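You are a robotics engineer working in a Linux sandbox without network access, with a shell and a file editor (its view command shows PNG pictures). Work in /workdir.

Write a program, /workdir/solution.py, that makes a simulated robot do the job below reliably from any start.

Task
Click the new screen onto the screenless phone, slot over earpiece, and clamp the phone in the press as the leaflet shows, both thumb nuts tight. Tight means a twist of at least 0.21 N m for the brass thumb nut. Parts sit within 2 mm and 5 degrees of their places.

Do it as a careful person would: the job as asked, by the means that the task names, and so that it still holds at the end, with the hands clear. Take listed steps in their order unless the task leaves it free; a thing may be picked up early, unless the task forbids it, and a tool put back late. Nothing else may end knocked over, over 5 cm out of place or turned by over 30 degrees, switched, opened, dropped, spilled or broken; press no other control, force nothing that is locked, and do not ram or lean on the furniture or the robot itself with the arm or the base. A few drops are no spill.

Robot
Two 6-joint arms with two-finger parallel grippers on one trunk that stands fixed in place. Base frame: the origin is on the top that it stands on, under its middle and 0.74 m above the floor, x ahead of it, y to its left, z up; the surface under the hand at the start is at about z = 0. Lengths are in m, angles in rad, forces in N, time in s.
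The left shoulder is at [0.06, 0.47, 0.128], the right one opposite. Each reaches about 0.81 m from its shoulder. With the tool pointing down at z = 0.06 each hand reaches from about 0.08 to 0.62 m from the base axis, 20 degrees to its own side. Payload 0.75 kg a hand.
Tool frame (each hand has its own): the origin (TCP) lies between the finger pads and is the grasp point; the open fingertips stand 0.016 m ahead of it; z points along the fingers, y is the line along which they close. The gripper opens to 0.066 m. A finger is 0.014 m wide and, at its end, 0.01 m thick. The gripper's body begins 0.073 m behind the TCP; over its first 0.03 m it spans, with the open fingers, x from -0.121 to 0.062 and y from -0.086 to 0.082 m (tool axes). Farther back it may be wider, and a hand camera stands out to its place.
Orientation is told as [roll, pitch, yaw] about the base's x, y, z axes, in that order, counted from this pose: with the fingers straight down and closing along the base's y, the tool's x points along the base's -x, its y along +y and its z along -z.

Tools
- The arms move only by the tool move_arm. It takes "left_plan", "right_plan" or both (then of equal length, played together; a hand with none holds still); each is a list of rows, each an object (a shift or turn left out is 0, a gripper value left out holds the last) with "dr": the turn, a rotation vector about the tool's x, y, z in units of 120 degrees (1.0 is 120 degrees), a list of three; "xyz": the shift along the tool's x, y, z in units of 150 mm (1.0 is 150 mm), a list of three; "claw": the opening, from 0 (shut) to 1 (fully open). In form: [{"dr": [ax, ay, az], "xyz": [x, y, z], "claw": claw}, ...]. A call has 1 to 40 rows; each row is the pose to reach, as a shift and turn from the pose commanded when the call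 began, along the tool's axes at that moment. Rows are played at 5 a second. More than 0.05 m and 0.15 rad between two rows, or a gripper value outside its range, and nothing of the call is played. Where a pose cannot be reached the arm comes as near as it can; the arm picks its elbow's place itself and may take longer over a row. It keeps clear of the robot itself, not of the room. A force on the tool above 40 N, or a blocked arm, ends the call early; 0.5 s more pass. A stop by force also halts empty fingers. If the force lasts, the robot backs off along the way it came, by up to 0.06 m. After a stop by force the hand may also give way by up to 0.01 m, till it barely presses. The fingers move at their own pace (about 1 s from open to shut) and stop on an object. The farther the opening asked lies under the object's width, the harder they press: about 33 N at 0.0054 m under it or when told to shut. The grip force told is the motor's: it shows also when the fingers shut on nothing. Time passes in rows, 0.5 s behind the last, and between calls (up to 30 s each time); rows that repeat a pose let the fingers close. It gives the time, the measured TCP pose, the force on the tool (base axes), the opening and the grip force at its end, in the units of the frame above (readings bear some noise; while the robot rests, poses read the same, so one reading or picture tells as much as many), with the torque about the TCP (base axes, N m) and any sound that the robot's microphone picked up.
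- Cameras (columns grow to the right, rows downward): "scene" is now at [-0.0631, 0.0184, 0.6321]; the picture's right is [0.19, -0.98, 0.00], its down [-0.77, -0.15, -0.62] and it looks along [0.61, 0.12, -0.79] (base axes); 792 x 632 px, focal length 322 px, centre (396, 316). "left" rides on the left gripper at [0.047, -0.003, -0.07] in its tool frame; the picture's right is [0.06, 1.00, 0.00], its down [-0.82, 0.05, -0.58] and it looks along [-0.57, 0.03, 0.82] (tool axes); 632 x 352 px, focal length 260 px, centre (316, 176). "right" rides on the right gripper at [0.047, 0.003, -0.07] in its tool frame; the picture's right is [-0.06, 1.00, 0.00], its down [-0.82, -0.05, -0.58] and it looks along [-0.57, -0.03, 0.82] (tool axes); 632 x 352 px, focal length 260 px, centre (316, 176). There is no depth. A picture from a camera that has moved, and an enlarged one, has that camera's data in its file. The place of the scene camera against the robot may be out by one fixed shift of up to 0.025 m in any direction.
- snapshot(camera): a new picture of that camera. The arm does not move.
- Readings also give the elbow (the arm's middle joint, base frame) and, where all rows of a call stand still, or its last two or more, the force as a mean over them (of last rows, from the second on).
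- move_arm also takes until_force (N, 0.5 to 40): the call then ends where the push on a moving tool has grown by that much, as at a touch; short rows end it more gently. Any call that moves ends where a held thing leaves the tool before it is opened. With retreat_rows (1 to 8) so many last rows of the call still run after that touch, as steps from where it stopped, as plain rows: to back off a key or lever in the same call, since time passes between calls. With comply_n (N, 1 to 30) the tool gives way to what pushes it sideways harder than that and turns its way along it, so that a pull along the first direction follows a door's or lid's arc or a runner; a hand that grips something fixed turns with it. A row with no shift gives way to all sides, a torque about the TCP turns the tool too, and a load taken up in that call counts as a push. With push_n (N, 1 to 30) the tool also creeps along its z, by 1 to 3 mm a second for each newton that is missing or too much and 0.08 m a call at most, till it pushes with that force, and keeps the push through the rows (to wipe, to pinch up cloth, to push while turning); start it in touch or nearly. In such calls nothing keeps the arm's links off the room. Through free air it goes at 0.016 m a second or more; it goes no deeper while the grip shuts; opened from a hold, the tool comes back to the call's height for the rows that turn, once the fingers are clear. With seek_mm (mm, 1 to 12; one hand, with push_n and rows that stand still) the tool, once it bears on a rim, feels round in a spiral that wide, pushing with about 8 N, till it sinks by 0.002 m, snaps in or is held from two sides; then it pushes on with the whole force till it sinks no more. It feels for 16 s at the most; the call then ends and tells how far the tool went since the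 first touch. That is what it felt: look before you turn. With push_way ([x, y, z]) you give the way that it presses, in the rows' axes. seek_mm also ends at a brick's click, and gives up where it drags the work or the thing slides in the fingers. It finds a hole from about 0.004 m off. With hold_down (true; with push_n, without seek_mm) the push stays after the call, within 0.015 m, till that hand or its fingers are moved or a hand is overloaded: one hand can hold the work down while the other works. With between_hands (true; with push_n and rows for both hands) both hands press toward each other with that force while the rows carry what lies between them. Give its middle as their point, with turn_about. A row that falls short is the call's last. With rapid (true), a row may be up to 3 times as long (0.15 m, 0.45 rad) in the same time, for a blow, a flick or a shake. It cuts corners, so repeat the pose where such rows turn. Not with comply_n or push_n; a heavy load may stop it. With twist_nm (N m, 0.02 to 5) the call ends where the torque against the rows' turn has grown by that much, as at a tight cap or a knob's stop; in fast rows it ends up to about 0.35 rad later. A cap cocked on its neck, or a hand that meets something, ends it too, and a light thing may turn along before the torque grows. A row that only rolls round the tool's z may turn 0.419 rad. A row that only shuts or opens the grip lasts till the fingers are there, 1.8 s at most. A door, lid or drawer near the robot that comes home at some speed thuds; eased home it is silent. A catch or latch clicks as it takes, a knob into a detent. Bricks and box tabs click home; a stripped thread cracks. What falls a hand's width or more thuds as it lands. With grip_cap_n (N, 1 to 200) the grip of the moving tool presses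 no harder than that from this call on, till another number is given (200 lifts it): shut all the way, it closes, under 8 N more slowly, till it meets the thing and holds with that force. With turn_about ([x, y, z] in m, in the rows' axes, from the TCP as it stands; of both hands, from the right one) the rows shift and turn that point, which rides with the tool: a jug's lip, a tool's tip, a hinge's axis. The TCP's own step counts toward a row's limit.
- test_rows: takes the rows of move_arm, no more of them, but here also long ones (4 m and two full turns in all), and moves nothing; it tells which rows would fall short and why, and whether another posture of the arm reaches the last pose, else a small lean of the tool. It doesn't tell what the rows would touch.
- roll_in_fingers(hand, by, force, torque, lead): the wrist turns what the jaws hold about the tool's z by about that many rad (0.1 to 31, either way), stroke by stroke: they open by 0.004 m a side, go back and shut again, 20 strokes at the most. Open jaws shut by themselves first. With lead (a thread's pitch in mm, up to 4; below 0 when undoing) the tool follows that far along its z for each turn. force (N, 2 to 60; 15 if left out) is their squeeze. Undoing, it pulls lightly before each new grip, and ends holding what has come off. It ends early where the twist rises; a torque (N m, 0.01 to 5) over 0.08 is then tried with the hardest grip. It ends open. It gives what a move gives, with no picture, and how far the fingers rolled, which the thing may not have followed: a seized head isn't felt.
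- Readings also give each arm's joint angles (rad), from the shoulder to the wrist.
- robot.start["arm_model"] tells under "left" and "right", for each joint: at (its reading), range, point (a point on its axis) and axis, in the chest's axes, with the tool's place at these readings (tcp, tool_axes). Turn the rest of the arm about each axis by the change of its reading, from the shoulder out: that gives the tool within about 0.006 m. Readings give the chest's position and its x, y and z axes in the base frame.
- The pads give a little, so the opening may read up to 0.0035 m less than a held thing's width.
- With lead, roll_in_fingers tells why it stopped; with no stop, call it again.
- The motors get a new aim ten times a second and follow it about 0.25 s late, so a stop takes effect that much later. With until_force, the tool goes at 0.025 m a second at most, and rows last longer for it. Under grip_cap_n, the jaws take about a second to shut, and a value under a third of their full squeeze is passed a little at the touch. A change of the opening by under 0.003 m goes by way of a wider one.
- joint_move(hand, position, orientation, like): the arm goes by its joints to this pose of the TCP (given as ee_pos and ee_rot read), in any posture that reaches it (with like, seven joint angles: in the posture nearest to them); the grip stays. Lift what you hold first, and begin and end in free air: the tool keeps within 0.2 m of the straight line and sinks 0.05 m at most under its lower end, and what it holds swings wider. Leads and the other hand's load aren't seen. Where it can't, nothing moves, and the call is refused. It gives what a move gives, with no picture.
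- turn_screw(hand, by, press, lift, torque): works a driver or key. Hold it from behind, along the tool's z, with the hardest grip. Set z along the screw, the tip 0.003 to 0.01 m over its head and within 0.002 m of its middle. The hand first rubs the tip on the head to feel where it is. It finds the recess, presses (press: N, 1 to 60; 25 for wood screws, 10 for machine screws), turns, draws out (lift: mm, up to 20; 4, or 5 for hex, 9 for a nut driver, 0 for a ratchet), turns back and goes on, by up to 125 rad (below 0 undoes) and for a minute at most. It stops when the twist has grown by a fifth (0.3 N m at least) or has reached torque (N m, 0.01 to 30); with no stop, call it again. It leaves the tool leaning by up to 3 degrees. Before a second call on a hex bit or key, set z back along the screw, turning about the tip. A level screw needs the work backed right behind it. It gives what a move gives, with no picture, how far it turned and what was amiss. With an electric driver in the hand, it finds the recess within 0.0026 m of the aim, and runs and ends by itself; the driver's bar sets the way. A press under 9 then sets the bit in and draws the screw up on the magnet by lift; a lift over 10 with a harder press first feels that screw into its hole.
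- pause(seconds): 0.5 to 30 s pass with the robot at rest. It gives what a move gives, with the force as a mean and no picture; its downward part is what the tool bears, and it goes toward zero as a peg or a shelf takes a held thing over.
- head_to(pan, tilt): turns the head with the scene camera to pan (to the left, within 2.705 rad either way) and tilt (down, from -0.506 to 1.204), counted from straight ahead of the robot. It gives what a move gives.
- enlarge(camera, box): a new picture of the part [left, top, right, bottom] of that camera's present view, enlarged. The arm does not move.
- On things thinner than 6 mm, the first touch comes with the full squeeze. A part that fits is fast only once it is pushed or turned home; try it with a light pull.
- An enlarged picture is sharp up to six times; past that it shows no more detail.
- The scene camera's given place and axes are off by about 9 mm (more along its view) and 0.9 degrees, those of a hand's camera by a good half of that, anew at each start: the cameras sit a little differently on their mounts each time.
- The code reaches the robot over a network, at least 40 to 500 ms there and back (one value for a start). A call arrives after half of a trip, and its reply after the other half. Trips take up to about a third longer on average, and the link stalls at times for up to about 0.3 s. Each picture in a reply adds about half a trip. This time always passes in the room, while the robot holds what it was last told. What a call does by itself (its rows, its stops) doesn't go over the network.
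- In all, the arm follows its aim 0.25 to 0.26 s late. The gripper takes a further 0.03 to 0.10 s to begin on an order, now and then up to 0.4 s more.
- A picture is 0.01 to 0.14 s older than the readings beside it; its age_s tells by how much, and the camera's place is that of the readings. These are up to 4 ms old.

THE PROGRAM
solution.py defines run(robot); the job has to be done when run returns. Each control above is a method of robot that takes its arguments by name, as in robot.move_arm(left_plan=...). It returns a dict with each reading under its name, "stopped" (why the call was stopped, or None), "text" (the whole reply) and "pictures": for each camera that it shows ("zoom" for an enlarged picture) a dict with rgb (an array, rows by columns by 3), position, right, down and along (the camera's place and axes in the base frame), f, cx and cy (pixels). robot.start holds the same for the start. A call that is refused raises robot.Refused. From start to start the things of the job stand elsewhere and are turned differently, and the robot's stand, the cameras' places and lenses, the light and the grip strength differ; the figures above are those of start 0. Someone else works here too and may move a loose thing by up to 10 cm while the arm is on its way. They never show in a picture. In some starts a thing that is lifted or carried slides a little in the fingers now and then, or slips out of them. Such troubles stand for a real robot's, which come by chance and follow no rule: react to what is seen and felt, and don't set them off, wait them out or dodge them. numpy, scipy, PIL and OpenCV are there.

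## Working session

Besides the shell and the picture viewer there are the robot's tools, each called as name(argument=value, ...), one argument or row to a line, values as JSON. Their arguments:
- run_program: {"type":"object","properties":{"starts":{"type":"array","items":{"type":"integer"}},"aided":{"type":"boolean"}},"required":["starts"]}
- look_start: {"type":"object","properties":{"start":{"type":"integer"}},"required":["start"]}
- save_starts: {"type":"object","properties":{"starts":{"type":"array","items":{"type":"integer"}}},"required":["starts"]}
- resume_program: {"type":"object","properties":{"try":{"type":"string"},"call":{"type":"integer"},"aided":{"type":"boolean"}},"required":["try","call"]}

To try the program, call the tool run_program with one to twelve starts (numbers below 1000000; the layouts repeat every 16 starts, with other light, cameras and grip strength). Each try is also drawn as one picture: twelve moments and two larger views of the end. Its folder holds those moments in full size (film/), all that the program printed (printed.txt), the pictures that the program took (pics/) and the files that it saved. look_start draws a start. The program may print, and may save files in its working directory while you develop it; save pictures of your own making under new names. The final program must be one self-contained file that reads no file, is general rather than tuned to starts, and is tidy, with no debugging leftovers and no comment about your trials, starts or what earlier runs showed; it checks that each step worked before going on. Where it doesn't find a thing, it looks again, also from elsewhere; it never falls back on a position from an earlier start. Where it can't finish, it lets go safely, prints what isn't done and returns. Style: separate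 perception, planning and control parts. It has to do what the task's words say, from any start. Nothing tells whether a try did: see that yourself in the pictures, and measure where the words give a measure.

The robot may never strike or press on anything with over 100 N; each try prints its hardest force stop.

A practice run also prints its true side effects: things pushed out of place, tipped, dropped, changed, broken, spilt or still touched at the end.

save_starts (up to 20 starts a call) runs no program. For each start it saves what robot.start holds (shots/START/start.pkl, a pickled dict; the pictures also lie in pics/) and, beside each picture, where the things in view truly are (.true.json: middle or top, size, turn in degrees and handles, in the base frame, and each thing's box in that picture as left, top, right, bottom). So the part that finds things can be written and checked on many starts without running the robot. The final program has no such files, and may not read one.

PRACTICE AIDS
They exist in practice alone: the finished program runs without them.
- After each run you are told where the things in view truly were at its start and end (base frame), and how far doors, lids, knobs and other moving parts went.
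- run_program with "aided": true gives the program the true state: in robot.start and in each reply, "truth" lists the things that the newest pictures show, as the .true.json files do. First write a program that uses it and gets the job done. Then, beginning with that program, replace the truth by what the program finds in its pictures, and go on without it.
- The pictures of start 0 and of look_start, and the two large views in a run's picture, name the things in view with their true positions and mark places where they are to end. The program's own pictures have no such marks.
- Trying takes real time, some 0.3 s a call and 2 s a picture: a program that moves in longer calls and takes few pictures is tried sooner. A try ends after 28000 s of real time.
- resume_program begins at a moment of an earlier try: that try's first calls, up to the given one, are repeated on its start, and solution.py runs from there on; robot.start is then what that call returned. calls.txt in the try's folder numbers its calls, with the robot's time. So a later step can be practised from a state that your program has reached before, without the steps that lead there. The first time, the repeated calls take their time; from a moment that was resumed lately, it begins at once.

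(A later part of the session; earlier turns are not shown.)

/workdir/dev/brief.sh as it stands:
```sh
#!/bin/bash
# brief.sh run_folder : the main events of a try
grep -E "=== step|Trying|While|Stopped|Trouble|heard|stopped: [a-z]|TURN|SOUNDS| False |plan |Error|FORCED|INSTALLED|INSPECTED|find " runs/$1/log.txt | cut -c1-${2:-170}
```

```bash
cd /workdir; dev/brief.sh 047_start305; sed -n '/=== step 2/,$p' runs/047_start305/log.txt | cut -c1-230 | head -190
```

```text
[  0    1s] === step 0 look at the bench
[  5   14s] find mould True (199.5 59.3 -1.7 | 0.2 0.7 131.3) f.mould:1.00/228
[  6   18s] find plate True (337.7 287.8 10.2 | 0.0 0.3 87.9) f.plate:1.00/152
[  7   22s] find pad True (255.5 290.8 9.7 | -0.2 0.4 87.8) f.pad:0.98/152
[  8   33s] find screen True (359.7 -276.2 18.8 | 0.6 -0.5 -93.3) f.screen:0.99/156
[  9   42s] find phone True (276.4 -272.9 14.8 | 0.6 -0.5 -93.3) f.phone:0.99/222
[ 10   44s] find nut True (85.1 -188.9 -0.4 | -0.3 -0.3 0.0) f.nut:0.99/81
[ 11   48s] find nut True (266.5 -167.0 0.1 | -0.6 -0.4 0.0) f.nut:0.96/81
[ 13   63s] === step 1 put the mould on the studs
[ 13   63s] plan mould ('1.23', 'left', 'grasp', '(4.0 0.0 15.8 | 0.0 0.0 0.0)', 'goal', '(320.3 9.4 14.0 | 0.0 0.0 -90.1)')
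[ 17   75s] part mould False {} hand moved (0.00 0.00 0.00 | 0.00 0.00 0.00) err (0.72 0.93 -0.41 | 0.91 0.43 -1.54)
[ 17   75s] Trying again: the mould is not where it was.
[ 22   91s] find mould True (124.3 54.9 -1.4 | -0.1 0.2 129.0) f.mould:1.00/228
[ 25  106s] plan mould ('2.67', 'right', 'grasp', '(-10.8 0.0 17.3 | 0.0 -10.0 0.0)', 'goal', '(320.3 9.4 14.0 | 0.0 0.0 89.9)')
[ 54  180s] === step 2 lay the phone in the mould
[ 54  181s] plan phone ('1.10', 'right', 'grasp', '(-2.6 0.0 12.0 | 0.0 -5.0 180.0)', 'goal', '(320.1 9.4 22.0 | 0.0 0.0 -90.0)')
[ 86  259s] === step 3 lay the screen on the phone
[ 86  259s] plan screen ('1.15', 'right', 'grasp', '(-2.6 0.0 10.0 | 0.0 -5.0 180.0)', 'goal', '(320.5 9.1 28.5 | 0.0 0.0 -89.7)')
[105  310s] === step 4 click the screen on
[138  562s] Trying again: the screen does not click.
[142  590s] find screen True (319.1 9.4 30.5 | 0.4 0.1 -92.0) f.screen:1.00/156
[176  670s] Trying again: the screen does not click.
[180  686s] find screen True (319.0 9.2 30.5 | 0.4 0.0 -91.6) f.screen:0.99/156
[211  776s]     move_arm stopped: None ['heard: snap']
[212  779s]     move_arm stopped: None ['heard: pop']
[214  784s] Trying again: the screen does not click.
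[218  808s] find screen True (319.8 9.2 30.4 | 0.4 -0.0 -90.9) f.screen:0.98/156
    _say('=== step', k, name); step(); _save(job, k + 1)
    raise Trouble('the screen does not click')
<run_path>.Trouble: the screen does not click
[224  826s] SOUNDS ['snap', 'pop'] calls 224 real 826
[ 54  180s] === step 2 lay the phone in the mould
[ 54  181s] plan phone ('1.10', 'right', 'grasp', '(-2.6 0.0 12.0 | 0.0 -5.0 180.0)', 'goal', '(320.1 9.4 22.0 | 0.0 0.0 -90.0)')
[ 55  184s]     r travel/pick 17 rows; at (262.6 -261.0 86.5 | 0.2 -4.9 86.8) lag [-1.6  2.5 -4.6  1.   6.5 -4.9] F [-0.4, 0.6, -0.4] Tz 0.03 gap 66.1
[ 56  186s] part phone True {} hand moved (-1.34 -1.29 -0.64 | -0.04 0.40 -0.17) err (2.02 -1.99 0.64 | 0.04 2.29 -5.50)
[ 56  186s]        c.phone:1.00/160
[ 56  186s]        tip in part [-1.13  1.58 57.14]
[ 57  187s]     r go/pick 6 rows; at (262.7 -260.0 43.1 | 0.1 -5.0 86.8) lag [ 0.   3.7 -4.7  2.9  2.7 -3.4] F [0.4, -0.3, -1.6] Tz 0.0 gap 66.1
[ 58  189s] part phone True {} hand moved (-0.14 -0.30 -0.05 | 0.07 -0.11 -0.05) err (1.74 -1.47 0.64 | -0.06 2.01 -5.75)
[ 58  189s]        c.phone:0.99/164
[ 58  189s]        tip in part [-1.21  0.63 13.04]
[ 59  191s]     r go/pick 6 rows; at (262.9 -260.9 25.8 | 0.0 -4.8 86.6) lag [ 0.1  3.4 -3.5 -3.3  2.9  3. ] F [1.1, -0.2, -0.5] Tz -0.01 gap 66.1
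[ 60  193s]     r grip/pick/attempt 1 rows; at (263.0 -260.5 25.9 | -0.1 -4.9 86.6) lag [ 1.2  2.6 -2.8 -3.6  0.   4.3] F [0.8, 1.3, 0.1] Tz 0.0 gap 58.4
[ 61  200s]     r travel/carry 17 rows; at (235.9 11.9 68.5 | -0.2 -5.0 90.0) lag [ 0.1 -5.3  3.5 -1.8 -0.8 -0.9] F [-0.3, 1.1, -0.1] Tz -0.03 gap 58.4
[ 62  202s] held phone True c.phone:0.95/168 moved (-0.00 0.77 0.17 | 0.17 0.02 -0.01) in hand (-4.1 -0.1 -11.4 | 0.1 -4.9 -180.0)
[ 63  207s]     r go/bring_over 11 rows; at (320.8 10.8 51.8 | 0.2 -4.5 89.8) lag [-2.2  0.6 -1.8 -1.3  7.7  0.4] F [-0.3, -1.4, -1.4] Tz 0.03 gap 58.4
[ 65  213s] stack phone True {} hand moved (0.54 0.57 0.43 | 0.62 -1.61 0.39) err (3.39 -1.25 2.65 | 1.35 0.38 -4.71)
[ 65  213s]        c.press:0.65/83 c.phone:0.96/168 f.press:0.93/222 f.mould:0.94/157 f.phone:0.88/121
[ 65  213s]        part moved (0.03 0.00 0.02 | -0.13 -0.02 0.04) in press (-1.9 -0.1 39.6 | 0.3 1.2 179.6) in hand (-4.1 -0.1 -11.4 | -0.1 -4.9 -179.9)
[ 66  216s]     r go/bring_over 3 rows; at (321.2 11.7 43.2 | 0.1 -4.9 89.9) lag [-3.6 -0.3 -4.8  3.2  7.2 -3.4] F [0.2, -1.9, -0.8] Tz 0.0 gap 58.4
[ 67  218s]     r nudge/settle 3 rows; at (320.6 13.4 43.6 | 0.3 -5.3 89.8) lag [ 0.4 -3.  -0.8 -0.4  1.   2.7] F [1.6, 3.0, -0.9] Tz 0.03 gap 58.4
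[ 69  223s] stack phone True {} hand moved (0.10 -0.48 0.21 | -0.15 0.58 -0.22) err (3.50 -1.73 2.86 | 1.26 0.89 -4.86)
[ 69  223s]        c.press:0.55/95 c.mould:0.33/18 c.phone:0.97/168 f.press:0.93/221 f.mould:0.93/160 f.phone:0.89/124
[ 69  223s]        part moved (-0.03 0.02 -0.00 | -0.07 0.03 -0.04) in press (0.8 -0.8 31.7 | -0.5 -0.2 -179.8) in hand (-4.1 -0.1 -11.4 | -0.1 -4.9 -180.0)
[ 70  226s]     r sink/enter 5 rows; at (320.5 12.2 35.3 | 0.8 -4.1 90.0) lag [ 0.1 -4.6  1.5 -0.4 -2.5 -0.5] F [-1.8, -0.3, -0.1] Tz 0.02 gap 58.4
[ 72  230s] stack phone True {} hand moved (-0.32 -0.37 0.03 | -0.21 0.53 -0.20) err (3.16 -2.07 2.87 | 1.08 1.43 -5.06)
[ 72  230s]        c.press:0.78/94 c.mould:0.89/51 c.phone:0.98/168 f.press:0.93/227 f.mould:0.93/156 f.phone:0.86/121
[ 72  230s]        part moved (0.03 0.01 0.02 | 0.04 0.15 -0.06) in press (-0.2 -0.6 23.7 | -1.0 -1.2 -179.6) in hand (-4.1 -0.1 -11.3 | -0.1 -4.7 180.0)
[ 73  234s]     r sink/enter 5 rows; at (320.5 12.1 35.5 | 1.0 -3.4 90.2) lag [ 0.3 -4.7  0.4  0.   2.4  0.3] F [-0.1, 0.4, -0.5] Tz 0.02 gap 58.4
[ 75  237s] stack phone True {} hand moved (-0.48 -0.29 -0.38 | -0.25 0.28 -0.12) err (2.65 -2.32 2.49 | 0.84 1.73 -5.16)
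[ 75  237s]        c.press:0.84/94 c.mould:0.94/49 c.phone:0.98/168 f.press:0.92/227 f.mould:0.97/157 f.phone:0.98/123
[ 75  237s]        part moved (0.03 -0.00 0.07 | 0.06 -0.09 0.04) in press (-0.3 -0.4 24.4 | -1.3 -1.7 -179.4) in hand (-4.1 -0.1 -11.3 | -0.0 -4.8 -180.0)
[ 76  239s]     r go/enter 3 rows; at (320.3 11.7 40.0 | 0.0 -4.7 89.9) lag [-2.   1.   3.4  0.2 -2.7 -0.1] F [-1.0, -2.4, -2.0] Tz 0.01 gap 58.4
[ 77  242s]     r nudge/settle 3 rows; at (320.3 13.9 40.9 | 0.1 -5.4 90.1) lag [-0.8  1.8 -1.   2.5 -3.5 -4.2] F [2.2, 4.5, -0.7] Tz -0.03 gap 58.4
[ 79  245s] stack phone True {} hand moved (0.43 0.07 0.03 | -0.16 0.13 0.02) err (3.13 -2.08 2.58 | 0.65 1.90 -5.23)
[ 79  245s]        c.press:0.80/97 c.mould:0.86/21 c.phone:0.99/167 f.press:0.93/223 f.mould:0.95/154 f.phone:0.98/123
[ 79  245s]        part moved (0.06 -0.01 -0.00 | 0.10 0.25 0.02) in press (1.0 -0.0 29.2 | -0.2 0.7 -179.7) in hand (-4.2 -0.1 -11.3 | 0.1 -4.6 -180.0)
[ 80  248s]     r sink/enter 5 rows; at (320.0 12.4 35.1 | 0.6 -4.7 90.1) lag [-0.3 -2.8 -1.3 -1.   1.8 -0.4] F [2.3, 2.3, -0.1] Tz 0.03 gap 58.4
[ 82  252s] stack phone True {} hand moved (-0.04 -0.09 -0.30 | -0.10 -0.03 0.01) err (3.08 -2.17 2.25 | 0.55 1.87 -5.22)
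[ 82  252s]        c.press:0.90/96 c.mould:0.93/43 c.phone:0.99/167 f.press:0.92/223 f.mould:0.96/154 f.phone:1.00/124
[ 82  252s]        part moved (-0.02 0.00 -0.02 | 0.09 0.11 -0.02) in press (-0.2 0.1 23.8 | -0.5 0.2 -179.7) in hand (-4.2 -0.1 -11.3 | 0.2 -4.5 180.0)
[ 83  254s]     r grip/let_go/place 1 rows; at (320.1 12.5 35.3 | 0.6 -4.8 90.1) lag [-0.5 -3.8  0.7  0.  -1.  -1.1] F [1.5, 3.7, 0.2] Tz 0.03 gap 66.2
[ 84  255s]     r go/let_go 5 rows; at (320.3 12.7 70.0 | 0.7 -4.7 90.0) lag [ 0.2  3.5 -5.5 -1.   4.5  1.2] F [1.1, 1.7, -0.4] Tz -0.01 gap 66.2
[ 86  259s] stack phone True {} hand moved (0.16 0.07 0.16 | -0.06 0.06 0.01) err (3.12 -2.39 2.42 | 0.55 1.92 -5.06)
[ 86  259s]        c.press:0.83/106 c.mould:0.92/61 c.phone:1.00/163 f.press:0.91/228 f.mould:0.97/162 f.phone:0.97/162
[ 86  259s]        part moved (0.13 0.35 -0.27 | 0.48 0.04 0.22) in press (-0.3 -0.2 21.7 | 0.0 0.3 -179.5) in hand (-7.4 -0.8 -47.7 | 0.7 -4.3 -179.8)
[ 86  259s] === saved state 3 at call 86
[ 86  259s] === step 3 lay the screen on the phone
[ 86  259s] plan screen ('1.15', 'right', 'grasp', '(-2.6 0.0 10.0 | 0.0 -5.0 180.0)', 'goal', '(320.5 9.1 28.5 | 0.0 0.0 -89.7)')
[ 87  264s]     r travel/pick 17 rows; at (348.3 -265.4 84.3 | 0.1 -5.0 86.7) lag [-0.   2.4 -4.1  1.9  3.9 -2.4] F [-0.2, 0.6, -1.5] Tz -0.01 gap 66.2
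[ 88  266s] part screen True {} hand moved (-1.16 -0.34 -0.54 | -0.14 0.54 -0.04) err (0.90 -0.95 0.67 | -0.43 2.55 -5.44)
[ 88  266s]        c.screen:1.00/100
[ 88  266s]        tip in part [-1.55  0.49 54.85]
[ 89  268s]     r go/pick 6 rows; at (348.0 -265.6 40.1 | 0.2 -5.1 86.9) lag [-1.   0.7 -3.4  4.5  5.7 -7.3] F [-0.2, -0.4, -0.6] Tz -0.01 gap 66.2
[ 90  269s] part screen True {} hand moved (-0.01 -0.06 0.31 | 0.07 -0.13 0.02) err (0.74 -0.33 1.08 | -0.49 2.20 -5.62)
[ 90  269s]        c.screen:1.00/105
[ 90  269s]        tip in part [-0.52 -0.08  9.73]
[ 91  272s]     r go/pick 6 rows; at (349.0 -266.2 23.8 | 0.0 -4.8 86.7) lag [-0.8  3.3 -4.4 -3.3  3.6  0.4] F [1.7, -0.2, -0.1] Tz 0.01 gap 66.2
[ 92  274s]     r grip/pick/attempt 1 rows; at (349.0 -266.0 23.9 | 0.0 -4.8 86.7) lag [-0.3  3.4 -5.  -3.4  4.   1. ] F [0.0, 0.0, 0.6] Tz -0.04 gap 55.2
[ 93  280s]     r travel/carry 17 rows; at (235.7 11.7 64.6 | 0.0 -4.8 90.5) lag [ 1.4  0.   1.  -0.6 -0.3  0.3] F [-0.8, -2.1, -1.2] Tz 0.05 gap 55.2
[ 94  283s] held screen True c.screen:0.98/104 moved (-0.25 1.00 -0.06 | 0.12 -0.08 -0.00) in hand (-3.2 -0.1 -9.8 | 0.2 -4.9 179.9)
[ 95  287s]     r go/bring_over 10 rows; at (321.1 10.8 60.4 | 0.3 -4.8 90.2) lag [-2.   1.5 -3.3  1.1  4.8  1.3] F [0.8, 0.2, -0.4] Tz 0.0 gap 55.2
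[ 97  292s] stack screen True {} hand moved (-0.09 0.71 -0.64 | 0.61 0.57 0.16) err (2.82 -1.48 1.74 | 1.32 2.44 -4.96)
[ 97  292s]        c.press:0.81/62 c.screen:0.98/104 f.press:0.91/222 f.mould:0.92/144 f.phone:0.80/80 f.screen:0.95/98
[ 97  292s]        part moved (-0.03 -0.02 -0.01 | 0.10 0.03 0.02) in press (-0.9 -0.2 51.0 | 0.6 -0.7 -179.9) in hand (-3.2 -0.0 -9.8 | 0.3 -4.9 179.9)
[ 98  295s]     r go/bring_over 3 rows; at (320.3 11.8 50.5 | 0.1 -4.7 90.6) lag [ 2.1  1.8 -4.4 -4.5  4.3  0.8] F [0.0, 1.2, -1.6] Tz 0.01 gap 55.2
[100  299s] stack screen True {} hand moved (-0.18 -0.35 0.23 | -0.12 -0.13 -0.06) err (2.70 -1.72 2.06 | 1.10 2.30 -5.08)
[100  299s]        c.press:0.65/93 c.mould:0.90/10 c.screen:0.98/104 f.press:0.91/222 f.mould:0.94/149 f.phone:0.69/57 f.screen:0.84/89
[100  299s]        part moved (-0.03 -0.01 0.01 | 0.06 -0.04 0.01) in press (0.3 -0.4 40.3 | 0.1 -0.1 -179.2) in hand (-3.1 -0.0 -9.8 | 0.3 -4.9 180.0)
[101  302s]     r sink/enter 5 rows; at (320.6 11.2 45.9 | 0.4 -4.3 90.8) lag [-0.1  0.8 -2.1 -1.1  2.6 -2. ] F [-2.1, -2.4, -2.3] Tz -0.01 gap 55.2
[102  304s]     r grip/let_go/place 1 rows; at (320.7 11.4 46.2 | 0.4 -4.3 90.7) lag [-0.1  1.3 -4.2 -1.1  4.1 -1.9] F [0.4, 2.0, -0.1] Tz 0.02 gap 62.3
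[103  306s]     r go/let_go 5 rows; at (320.8 11.4 80.3 | 0.6 -4.0 90.7) lag [-0.2  5.4 -7.   0.   7.   1.1] F [1.2, 0.8, -0.1] Tz 0.01 gap 62.3
[105  310s] stack screen True {} hand moved (0.16 0.23 0.28 | -0.28 -0.14 -0.14) err (2.77 -1.82 2.29 | 0.87 2.17 -5.02)
[105  310s]        c.press:0.83/104 c.mould:0.93/50 c.phone:0.88/25 c.screen:0.98/103 f.press:0.89/228 f.mould:0.98/158 f.phone:0.74/41 f.screen:0.93/122
[105  310s]        part moved (-0.37 -0.40 0.19 | 0.73 0.94 -2.75) in press (-0.1 0.1 28.7 | 0.7 0.3 178.2) in hand (-5.8 -0.3 -51.1 | 1.7 -3.8 177.1)
[105  310s] === saved state 4 at call 105
[105  310s] === step 4 click the screen on
[106  327s]     r travel/park 27 rows; at (299.6 -469.6 221.3 | -0.3 -0.0 -0.2) lag [ 6.2 -1.8 -3.  -5.5  4.4  9.9] F [0.8, 0.0, -0.2] Tz -0.01 gap 62.3
[108  353s]     l travel/hover 27 rows; at (319.4 4.6 60.6 | 0.2 0.2 -92.3) lag [ 3.4  1.9 -0.5 -5.2 -0.9 -0.6] F [0.2, 1.1, -0.5] Tz 0.0 gap 0.0
[110  378s] stack screen True {} hand moved (0.44 -0.55 0.47 | 0.14 0.15 -0.09) err (0.88 -0.01 -0.55 | 1.24 -0.35 -1.31)
[110  378s]        c.press:0.78/61 c.mould:0.52/13 c.phone:0.33/12 c.screen:0.96/37 f.press:0.92/229 f.mould:0.96/158 f.phone:0.70/43 f.screen:0.92/126
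[110  378s]        part moved (0.05 -0.33 0.48 | 0.01 -0.03 -0.00) in press (-0.2 0.5 29.2 | 0.7 0.3 178.1) in hand (-3.9 0.8 -31.0 | 0.6 -0.0 0.2)
[111  382s]     l go/hover 3 rows; at (319.9 4.8 49.1 | 0.1 -0.1 -92.0) lag [ 0.8  0.   1.3 -0.8 -3.3  0.3] F [0.6, -0.8, -1.1] Tz 0.01 gap 0.0
[112  385s]     l sink/press_on 5 rows; at (319.5 4.6 46.6 | -0.1 0.2 -92.0) lag [  0.4 -27.7  -4.    1.3   2.5   1. ] F [-1.0, 3.4, 9.5] Tz -0.01 gap 0.0
[113  390s]     l sink/press_on 5 rows; at (319.7 4.3 46.4 | -0.2 0.3 -92.0) lag [ -0.1 -35.6  -7.7   0.1   6.5  -1.3] F [-3.5, 6.3, 16.2] Tz 0.03 gap 0.0
[114  396s]     l go/press_on 6 rows; at (319.8 3.8 75.2 | -0.1 0.0 -92.1) lag [ 0.8  7.1 -8.5  1.9  3.2 -1.8] F [2.4, -5.4, 0.2] Tz -0.02 gap 0.0
[116  425s] stack screen True {} hand moved (-0.31 0.02 -0.03 | 0.01 -0.06 -0.06) err (0.54 0.00 -0.62 | 1.25 -0.41 -1.33)
[116  425s]        c.press:0.75/61 c.mould:0.57/11 c.phone:0.57/14 c.screen:1.00/41 f.press:0.92/229 f.mould:0.96/158 f.phone:0.76/41 f.screen:0.95/124
[116  425s]        part moved (-0.22 -0.03 0.04 | -0.01 -0.07 -0.10) in press (0.0 0.5 29.2 | 0.7 0.2 178.0) in hand (-5.9 -0.1 -46.0 | 0.8 0.3 -0.0)
[117  470s]     l travel/park 27 rows; at (300.5 470.3 220.9 | 0.0 -0.0 0.2) lag [-0.8  1.5 -4.4 -0.7  2.6  1.8] F [1.4, 0.0, 0.6] Tz -0.01 gap 0.0
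[119  493s]     r travel/hover 26 rows; at (317.8 -21.3 62.0 | -0.0 0.1 88.1) lag [ 1.9 -0.1 -0.4 -0.5  1.3 -2.1] F [-0.5, -1.3, -0.3] Tz 0.01 gap 0.0
[121  508s] stack screen True {} hand moved (-0.07 -0.03 -0.01 | 0.00 0.02 -0.05) err (2.45 -2.18 1.82 | 1.01 2.12 -5.14)
[121  508s]        c.press:1.00/11 c.mould:0.77/30 c.phone:0.75/16 c.screen:1.00/50 f.press:0.92/229 f.mould:0.97/137 f.phone:0.77/29 f.screen:0.96/112
[121  508s]        part moved (-0.02 -0.11 0.10 | -0.14 0.29 0.15) in press (0.1 0.6 29.3 | 0.5 0.5 178.2) in hand (30.7 -0.9 -32.7 | 0.5 0.6 179.9)
[122  511s]     r go/hover 3 rows; at (318.2 -22.0 50.3 | -0.0 0.2 88.1) lag [ 1.2 -0.8  0.1 -2.3  3.2 -1.9] F [-1.5, -1.5, -0.9] Tz 0.01 gap 0.0
[123  514s]     r sink/press_on 5 rows; at (317.9 -22.4 45.9 | 0.3 0.8 88.1) lag [  0.3 -22.   -7.6  -0.2   7.8   0.4] F [-3.7, -5.5, 8.0] Tz 0.01 gap 0.0
[124  518s]     r sink/press_on 5 rows; at (318.2 -21.9 45.6 | 0.4 1.0 88.1) lag [ -0.1 -36.4  -6.4   0.1   4.3   0. ] F [-3.5, -4.8, 15.2] Tz 0.0 gap 0.0
[125  522s]     r go/press_on 6 rows; at (318.2 -21.2 76.3 | -0.0 0.1 87.8) lag [ 1.5  1.8 -1.1 -1.   0.2  2.8] F [2.0, 3.9, -0.7] Tz 0.0 gap 0.0
[127  528s] stack screen True {} hand moved (0.14 0.26 0.09 | -0.04 0.02 0.03) err (2.56 -2.02 1.90 | 0.99 2.14 -5.05)
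[127  528s]        c.press:0.75/12 c.mould:0.88/31 c.phone:0.88/17 c.screen:1.00/54 f.press:0.90/229 f.mould:0.95/139 f.phone:0.74/34 f.screen:0.97/119
[127  528s]        part moved (-0.21 0.23 0.11 | -0.01 -0.04 0.04) in press (0.3 0.4 29.4 | 0.5 0.5 178.2) in hand (31.0 -0.8 -46.7 | 0.5 0.6 -179.7)
[128  535s]     r travel/park 26 rows; at (299.4 -469.7 220.7 | -0.3 -0.1 0.1) lag [ 5.6 -2.9 -0.1 -4.9  1.6  4. ] F [0.7, -0.3, 0.1] Tz 0.01 gap 0.0
[130  543s]     l travel/hover 25 rows; at (321.3 39.7 62.3 | 0.3 0.2 -92.1) lag [ 2.5  3.8 -5.8 -5.7  2.3  1.1] F [1.5, -1.5, -0.3] Tz -0.04 gap 0.0
[132  547s] stack screen True {} hand moved (-0.59 0.04 0.21 | 0.02 -0.10 0.15) err (-0.10 0.13 -0.25 | 1.21 -0.52 -1.28)
[132  547s]        c.press:0.88/63 c.mould:0.77/45 c.phone:0.88/17 c.screen:1.00/61 f.press:0.92/229 f.mould:0.96/142 f.phone:0.67/42 f.screen:0.97/103
[132  547s]        part moved (0.10 0.44 -0.65 | 0.11 -0.41 -0.25) in press (0.1 -0.1 28.8 | 0.6 0.1 178.0) in hand (29.7 0.1 -33.2 | 0.4 -0.0 0.1)
[133  548s]     l go/hover 3 rows; at (320.7 40.1 50.8 | 0.1 -0.0 -92.1) lag [ 1.7 -0.4 -0.2 -1.8 -0.9 -0.9] F [1.7, -2.9, -0.4] Tz -0.03 gap 0.0
[134  550s]     l sink/press_on 5 rows; at (320.6 40.0 46.3 | -0.1 0.3 -92.0) lag [  0.1 -25.2  -1.5   0.5  -2.    2. ] F [-2.0, 4.2, 10.3] Tz -0.03 gap 0.0
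[135  553s]     l sink/press_on 5 rows; at (321.0 39.5 46.1 | -0.1 0.4 -92.1) lag [  0.3 -37.4  -5.6  -1.2   3.5  -1.5] F [-2.9, 5.7, 17.7] Tz -0.05 gap 0.0
[136  556s]     l go/press_on 6 rows; at (320.7 40.5 76.8 | -0.1 -0.0 -92.0) lag [ 0.   0.7  1.3  1.2 -1.6 -1.4] F [-0.5, 0.2, -0.2] Tz 0.04 gap 0.0
[138  562s] stack screen True {} hand moved (0.54 -0.01 0.29 | 0.12 0.17 0.03) err (0.44 0.06 0.04 | 1.34 -0.36 -1.21)
[138  562s]        c.press:0.88/64 c.mould:0.80/46 c.phone:0.72/18 c.screen:0.99/64 f.press:0.93/222 f.mould:0.97/144 f.phone:0.71/42 f.screen:0.96/111
[138  562s]        part moved (0.17 -0.04 0.05 | 0.03 -0.03 0.18) in press (-0.0 -0.0 28.8 | 0.7 0.0 178.2) in hand (31.8 0.9 -47.6 | 0.8 -0.1 0.0)
[138  562s] Trying again: the screen does not click.
[139  568s]     l travel/park 24 rows; at (300.2 468.6 221.0 | -0.1 -0.1 0.2) lag [ 4.7 -0.7 -2.9  1.4  1.9  7.3] F [1.5, 0.2, 2.5] Tz 0.01 gap 0.0
[142  590s] find screen True (319.1 9.4 30.5 | 0.4 0.1 -92.0) f.screen:1.00/156
[143  596s]     l travel/inspect 26 rows; at (318.2 5.0 88.5 | 0.2 0.1 -92.2) lag [ 3.1 -1.1  1.4 -3.9 -1.3 -0.9] F [0.8, -1.6, 0.2] Tz 0.05 gap 65.8
[145  605s] stack screen True {} hand moved (0.20 0.10 0.60 | -0.07 -0.32 0.16) err (0.72 0.15 0.23 | 1.21 -0.70 -1.01)
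[145  605s]        c.press:0.94/107 c.mould:0.93/57 c.phone:1.00/31 c.screen:0.98/108 f.press:0.89/225 f.mould:0.97/159 f.phone:0.74/42 f.screen:0.97/124
[145  605s]        part moved (-0.14 0.95 -1.03 | 0.09 0.29 0.15) in press (0.1 -0.0 28.9 | 0.6 0.0 178.2) in hand (-4.5 1.5 -59.0 | 0.3 0.3 0.4)
[146  609s]     l travel/hover 7 rows; at (321.5 5.4 60.5 | -0.1 -0.0 -91.7) lag [-1.6  1.1 -2.5  2.2  1.7  2.3] F [0.9, -2.3, -0.2] Tz -0.01 gap 0.2
[148  613s] stack screen True {} hand moved (-0.10 0.04 -0.08 | 0.07 -0.02 -0.07) err (0.64 0.24 0.11 | 1.28 -0.69 -1.16)
[148  613s]        c.press:0.84/61 c.mould:0.68/10 c.phone:1.00/13 c.screen:1.00/38 f.press:0.90/231 f.mould:0.96/159 f.phone:0.69/42 f.screen:0.98/126
[148  613s]        part moved (-0.01 -0.78 1.12 | 0.66 0.06 0.01) in press (0.1 -0.1 28.7 | 0.7 0.0 178.2) in hand (-4.1 -1.2 -31.9 | 0.8 0.1 -0.3)
[149  614s]     l go/hover 3 rows; at (321.1 7.0 48.4 | -0.2 0.1 -92.2) lag [-2.2 -3.1  5.6  1.6  0.8 -6.2] F [0.2, 0.1, 0.0] Tz -0.02 gap 0.2
[150  615s]     l sink/press_on 5 rows; at (321.2 6.9 45.7 | -0.3 0.3 -92.2) lag [ -0.1 -28.5  -1.9   0.1  -0.7  -0.1] F [-0.3, 3.1, 10.5] Tz 0.0 gap 0.2
[151  617s]     l sink/press_on 5 rows; at (321.4 6.5 45.6 | -0.3 0.4 -92.2) lag [  0.1 -36.5  -6.5  -0.2   4.8   0.1] F [-1.9, 3.9, 15.1] Tz 0.02 gap 0.2
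[152  619s]     l go/press_on 6 rows; at (321.7 5.9 76.2 | 0.1 -0.0 -91.9) lag [-1.2 -2.2  1.2 -1.3 -0.3  0.8] F [-1.2, 2.0, -1.2] Tz 0.04 gap 0.2
[154  624s] stack screen True {} hand moved (0.05 0.04 -0.08 | -0.04 0.03 0.03) err (0.68 0.26 0.05 | 1.24 -0.66 -1.09)
[154  624s]        c.press:0.90/57 c.mould:0.53/9 c.phone:0.87/15 c.screen:0.97/43 f.press:0.90/231 f.mould:0.96/159 f.phone:0.66/44 f.screen:0.97/124
[154  624s]        part moved (0.26 0.16 0.08 | -0.04 0.03 0.10) in press (-0.2 -0.3 28.8 | 0.6 0.1 178.3) in hand (-3.1 -1.5 -47.5 | 0.5 0.1 0.0)
[155  632s]     l travel/park 26 rows; at (300.4 469.5 221.8 | -0.1 -0.1 -0.0) lag [ 0.5  0.4 -6.2  2.1  4.7  0.4] F [0.9, -0.1, 0.6] Tz 0.02 gap 0.2
[157  637s]     r travel/hover 26 rows; at (319.3 -22.3 61.2 | 0.1 -0.0 88.1) lag [-1.1 -1.3  3.5  2.6 -1.6 -0.4] F [-0.7, -1.8, -0.5] Tz 0.01 gap 0.0
[159  641s] stack screen True {} hand moved (-0.23 -0.23 -0.07 | 0.02 0.02 -0.01) err (2.35 -2.14 1.84 | 0.98 2.16 -5.13)
[159  641s]        c.press:1.00/11 c.mould:0.84/31 c.phone:0.69/16 c.screen:1.00/50 f.press:0.91/231 f.mould:0.97/138 f.phone:0.66/32 f.screen:0.97/112
[159  641s]        part moved (-0.01 -0.26 0.36 | -0.13 0.38 0.21) in press (-0.2 -0.0 29.1 | 0.5 0.4 178.5) in hand (31.3 0.2 -32.1 | 0.6 0.4 -179.7)
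[160  642s]     r go/hover 3 rows; at (319.7 -23.0 49.6 | 0.0 0.3 88.1) lag [-0.7  0.  -0.1 -1.6  4.7  0.2] F [0.3, -0.3, -0.4] Tz 0.0 gap 0.0
[161  643s]     r sink/press_on 5 rows; at (319.4 -23.5 46.1 | 0.2 0.6 88.1) lag [  0.2 -28.5   0.9  -0.6  -1.    0.3] F [-3.1, -3.7, 8.9] Tz 0.01 gap 0.0
[162  645s]     r sink/press_on 5 rows; at (319.7 -23.0 45.7 | 0.3 0.7 88.2) lag [ -0.4 -36.   -6.8   1.1   4.7  -2.6] F [-3.3, -5.4, 15.6] Tz 0.06 gap 0.0
[163  647s]     r go/press_on 6 rows; at (319.8 -22.4 75.2 | 0.0 0.2 88.2) lag [-0.5  2.7 -0.  -1.5  1.  -0.8] F [0.5, 1.4, 0.1] Tz -0.03 gap 0.0
[165  650s] stack screen True {} hand moved (0.09 0.08 -0.03 | -0.02 0.04 0.01) err (2.39 -2.16 1.79 | 0.98 2.20 -5.06)
[165  650s]        c.press:1.00/12 c.mould:0.86/31 c.phone:0.88/17 c.screen:1.00/53 f.press:0.90/231 f.mould:0.97/141 f.phone:0.70/33 f.screen:0.98/121
[165  650s]        part moved (0.22 -0.15 0.06 | 0.03 0.08 0.31) in press (-0.4 0.2 29.2 | 0.5 0.5 178.8) in hand (31.6 0.6 -45.9 | 0.6 0.8 -179.5)
[166  654s]     r travel/park 25 rows; at (298.9 -471.4 221.1 | -0.3 -0.1 -0.0) lag [-1.8 -4.5  0.1 -5.   3.4 -1.3] F [0.4, -0.3, 0.4] Tz -0.01 gap 0.0
[168  658s]     l travel/hover 25 rows; at (320.5 38.0 63.0 | 0.3 -0.1 -91.4) lag [ 3.5  1.6 -5.2 -2.9 -0.5  2.7] F [-0.7, -1.8, 0.5] Tz -0.01 gap 0.2
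[170  661s] stack screen True {} hand moved (-0.30 0.11 0.09 | -0.06 0.05 0.04) err (0.26 0.32 0.10 | 1.17 -0.45 -1.22)
[170  661s]        c.press:0.92/65 c.mould:0.78/45 c.phone:0.89/19 c.screen:1.00/62 f.press:0.93/231 f.mould:0.96/141 f.phone:0.66/41 f.screen:0.95/103
[170  661s]        part moved (0.13 0.35 -0.54 | 0.08 -0.53 -0.32) in press (-0.5 -0.2 28.6 | 0.6 -0.0 178.5) in hand (28.9 0.4 -34.3 | 0.3 0.1 -0.2)
[171  662s]     l go/hover 3 rows; at (320.2 38.8 49.7 | 0.1 0.1 -91.6) lag [ 3.   3.6 -4.4 -2.   2.  -0.1] F [-0.1, -1.4, -0.6] Tz 0.01 gap 0.2
[172  663s]     l sink/press_on 5 rows; at (320.2 39.1 46.2 | -0.1 0.4 -91.4) lag [ -0.4 -28.3   0.5   0.3  -2.3   1.6] F [-1.7, 2.0, 9.4] Tz 0.03 gap 0.2
[173  665s]     l sink/press_on 5 rows; at (320.5 38.6 45.8 | -0.1 0.5 -91.5) lag [  0.4 -37.3  -5.1  -1.1   2.9   0.7] F [-2.7, 4.4, 15.6] Tz -0.02 gap 0.2
[174  666s]     l go/press_on 6 rows; at (320.4 39.5 77.0 | -0.1 0.0 -91.5) lag [ 0.8  1.7 -2.   1.   1.7 -2.6] F [1.1, -0.6, -0.4] Tz -0.02 gap 0.2
[176  670s] stack screen True {} hand moved (0.22 -0.20 0.09 | 0.06 -0.01 -0.00) err (0.46 0.06 0.17 | 1.24 -0.48 -1.18)
[176  670s]        c.press:0.91/67 c.mould:0.85/46 c.phone:0.73/22 c.screen:0.99/66 f.press:0.92/230 f.mould:0.97/145 f.phone:0.70/43 f.screen:0.95/110
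[176  670s]        part moved (-0.28 -0.18 0.02 | -0.00 -0.05 0.05) in press (-0.2 -0.0 28.7 | 0.6 -0.1 178.5) in hand (30.7 1.1 -48.3 | 0.7 -0.1 -0.1)
[176  670s] Trying again: the screen does not click.
[177  674s]     l travel/park 25 rows; at (301.1 468.9 221.5 | -0.1 -0.2 -0.1) lag [ 3.1  1.8 -6.4  1.7  1.8  1.1] F [1.5, 0.2, 1.5] Tz -0.02 gap 0.2
[180  686s] find screen True (319.0 9.2 30.5 | 0.4 0.0 -91.6) f.screen:0.99/156
[181  692s]     l travel/inspect 26 rows; at (317.9 5.0 88.0 | 0.2 0.1 -91.8) lag [ 3.2 -0.4  1.6 -3.6 -0.5  0.3] F [0.9, -2.0, -0.1] Tz -0.02 gap 66.1
[183  698s] stack screen True {} hand moved (-0.13 0.09 0.03 | -0.18 -0.09 0.02) err (0.46 0.29 0.02 | 1.04 -0.62 -1.04)
[183  698s]        c.press:0.85/110 c.mould:0.94/55 c.phone:0.91/32 c.screen:0.99/109 f.press:0.90/226 f.mould:0.95/159 f.phone:0.67/42 f.screen:0.98/124
[183  698s]        part moved (-0.22 0.85 -1.60 | -0.02 0.05 0.01) in press (-0.1 0.1 28.8 | 0.5 -0.0 178.6) in hand (-4.4 1.7 -59.2 | 0.2 -0.1 0.2)
[184  702s]     l travel/hover 7 rows; at (321.0 4.8 59.3 | -0.0 0.1 -91.8) lag [ 0.4  3.5 -2.8 -0.4  0.3 -2.6] F [0.9, -0.2, -0.8] Tz -0.02 gap 0.2
[186  706s] stack screen True {} hand moved (-0.13 -0.31 -0.09 | 0.10 0.00 -0.02) err (0.36 0.01 -0.09 | 1.14 -0.61 -1.14)
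[186  706s]        c.press:0.88/63 c.mould:0.57/12 c.phone:0.93/15 c.screen:0.98/39 f.press:0.91/231 f.mould:0.96/159 f.phone:0.67/42 f.screen:0.97/126
[186  706s]        part moved (-0.01 -0.84 1.17 | 0.58 0.09 0.04) in press (-0.1 0.0 28.7 | 0.6 0.1 178.6) in hand (-4.5 -0.6 -30.7 | 0.7 0.0 0.2)
[187  707s]     l go/hover 3 rows; at (321.1 5.2 48.4 | 0.1 0.0 -91.5) lag [ 0.1  0.2 -0.5 -1.2 -0.   1.4] F [0.3, 0.0, -0.9] Tz -0.03 gap 0.2
[188  709s]     l sink/press_on 5 rows; at (320.9 5.3 46.1 | -0.0 0.3 -91.5) lag [  0.4 -29.4  -1.4  -0.4   0.7   0.5] F [-1.4, 2.7, 9.7] Tz -0.01 gap 0.2
[189  712s]     l sink/press_on 5 rows; at (321.1 5.0 46.0 | -0.0 0.4 -91.5) lag [  0.3 -37.2  -5.1  -1.    3.6   0.5] F [-3.0, 5.0, 14.3] Tz 0.06 gap 0.2
[190  714s]     l go/press_on 6 rows; at (320.3 5.7 76.5 | -0.1 0.1 -91.5) lag [ 0.2 -2.5  0.6  1.1  3.8  1.4] F [-1.4, 3.4, -1.2] Tz -0.01 gap 0.2
[192  718s] stack screen True {} hand moved (-0.00 0.11 0.10 | 0.05 0.01 -0.04) err (0.33 0.11 0.01 | 1.19 -0.60 -1.13)
[192  718s]        c.press:0.88/61 c.mould:0.47/10 c.phone:0.94/17 c.screen:0.98/43 f.press:0.91/231 f.mould:0.95/159 f.phone:0.70/43 f.screen:0.97/125
[192  718s]        part moved (0.01 0.11 0.08 | 0.01 0.02 -0.05) in press (-0.1 -0.1 28.8 | 0.6 0.1 178.6) in hand (-3.4 -0.1 -47.6 | 0.7 0.0 -0.1)
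[193  724s]     l travel/park 26 rows; at (299.9 469.7 220.5 | -0.2 -0.0 0.4) lag [-2.  -0.5 -1.1  3.6  1.6  5.3] F [1.2, -0.7, 0.0] Tz -0.01 gap 0.2
[195  730s]     r travel/hover 26 rows; at (318.9 -21.0 60.7 | 0.2 0.1 88.4) lag [ 1.1  4.9 -5.6  1.4  4.   0.1] F [0.1, 0.4, -0.2] Tz 0.01 gap 0.0
[197  734s] stack screen True {} hand moved (-0.01 -0.04 0.10 | 0.02 0.01 -0.00) err (2.45 -2.12 1.91 | 0.98 2.20 -5.12)
[197  734s]        c.press:0.91/11 c.mould:0.96/31 c.phone:0.81/16 c.screen:1.00/50 f.press:0.91/231 f.mould:0.98/138 f.phone:0.61/31 f.screen:0.95/112
[197  734s]        part moved (-0.02 -0.22 0.33 | -0.06 0.32 0.21) in press (-0.1 0.2 29.2 | 0.6 0.4 178.8) in hand (30.3 -0.4 -31.3 | 0.7 0.6 -179.8)
[198  736s]     r go/hover 3 rows; at (319.2 -21.5 49.6 | 0.0 0.1 88.5) lag [ 0.9  2.2 -4.  -0.7  4.4 -0.4] F [-0.7, -1.5, -0.5] Tz -0.02 gap 0.0
[199  738s]     r sink/press_on 5 rows; at (319.0 -22.0 45.6 | 0.3 0.5 88.5) lag [ -0.4 -26.2  -1.5   0.9   0.9  -0.7] F [-1.2, -3.3, 9.2] Tz 0.02 gap 0.0
[200  741s]     r sink/press_on 5 rows; at (319.3 -21.1 45.4 | 0.3 0.6 88.5) lag [  0.7 -35.6  -8.3  -0.9   4.9   1.1] F [-3.8, -6.2, 16.5] Tz 0.01 gap 0.0
[201  743s]     r go/press_on 6 rows; at (319.8 -21.2 75.5 | 0.0 0.2 88.6) lag [ 0.4  5.6 -6.2 -1.   3.2 -2.9] F [2.4, 4.0, 0.7] Tz 0.03 gap 0.0
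[203  748s] stack screen True {} hand moved (0.15 0.29 0.11 | -0.05 0.03 0.02) err (2.59 -1.92 2.02 | 0.94 2.24 -5.03)
[203  748s]        c.press:1.00/12 c.mould:0.88/31 c.phone:0.78/18 c.screen:0.99/54 f.press:0.90/231 f.mould:0.97/141 f.phone:0.64/36 f.screen:0.98/121
[203  748s]        part moved (-0.29 0.14 0.10 | -0.04 0.15 0.33) in press (0.2 0.0 29.3 | 0.5 0.6 179.1) in hand (31.0 -0.1 -46.0 | 0.6 0.8 -179.6)
[204  758s]     r travel/park 26 rows; at (299.6 -470.4 221.0 | -0.3 -0.0 0.1) lag [ 2.1 -1.5 -2.1 -4.7  3.6  0.6] F [1.1, 0.1, 0.5] Tz 0.01 gap 0.0
[206  765s]     l travel/hover 25 rows; at (320.9 39.8 61.6 | 0.3 0.2 -91.3) lag [ 2.7  2.9 -2.1 -5.6 -1.  -0.5] F [0.3, -1.0, -0.3] Tz -0.03 gap 0.2
[208  769s] stack screen True {} hand moved (-0.26 0.08 0.04 | 0.03 -0.01 0.00) err (0.17 0.21 0.10 | 1.21 -0.52 -1.27)
[208  769s]        c.press:0.83/66 c.mould:0.87/45 c.phone:0.67/18 c.screen:1.00/61 f.press:0.93/231 f.mould:0.94/141 f.phone:0.58/43 f.screen:0.98/103
[208  769s]        part moved (0.13 0.43 -0.63 | 0.12 -0.53 -0.31) in press (0.0 -0.4 28.6 | 0.6 0.0 178.8) in hand (30.3 0.3 -32.8 | 0.4 -0.1 -0.0)
[209  771s]     l go/hover 3 rows; at (320.8 40.0 50.3 | 0.1 -0.0 -91.1) lag [ 1.3  0.6 -0.8 -1.8 -1.2  0.6] F [1.4, -1.7, -0.2] Tz 0.01 gap 0.2
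```

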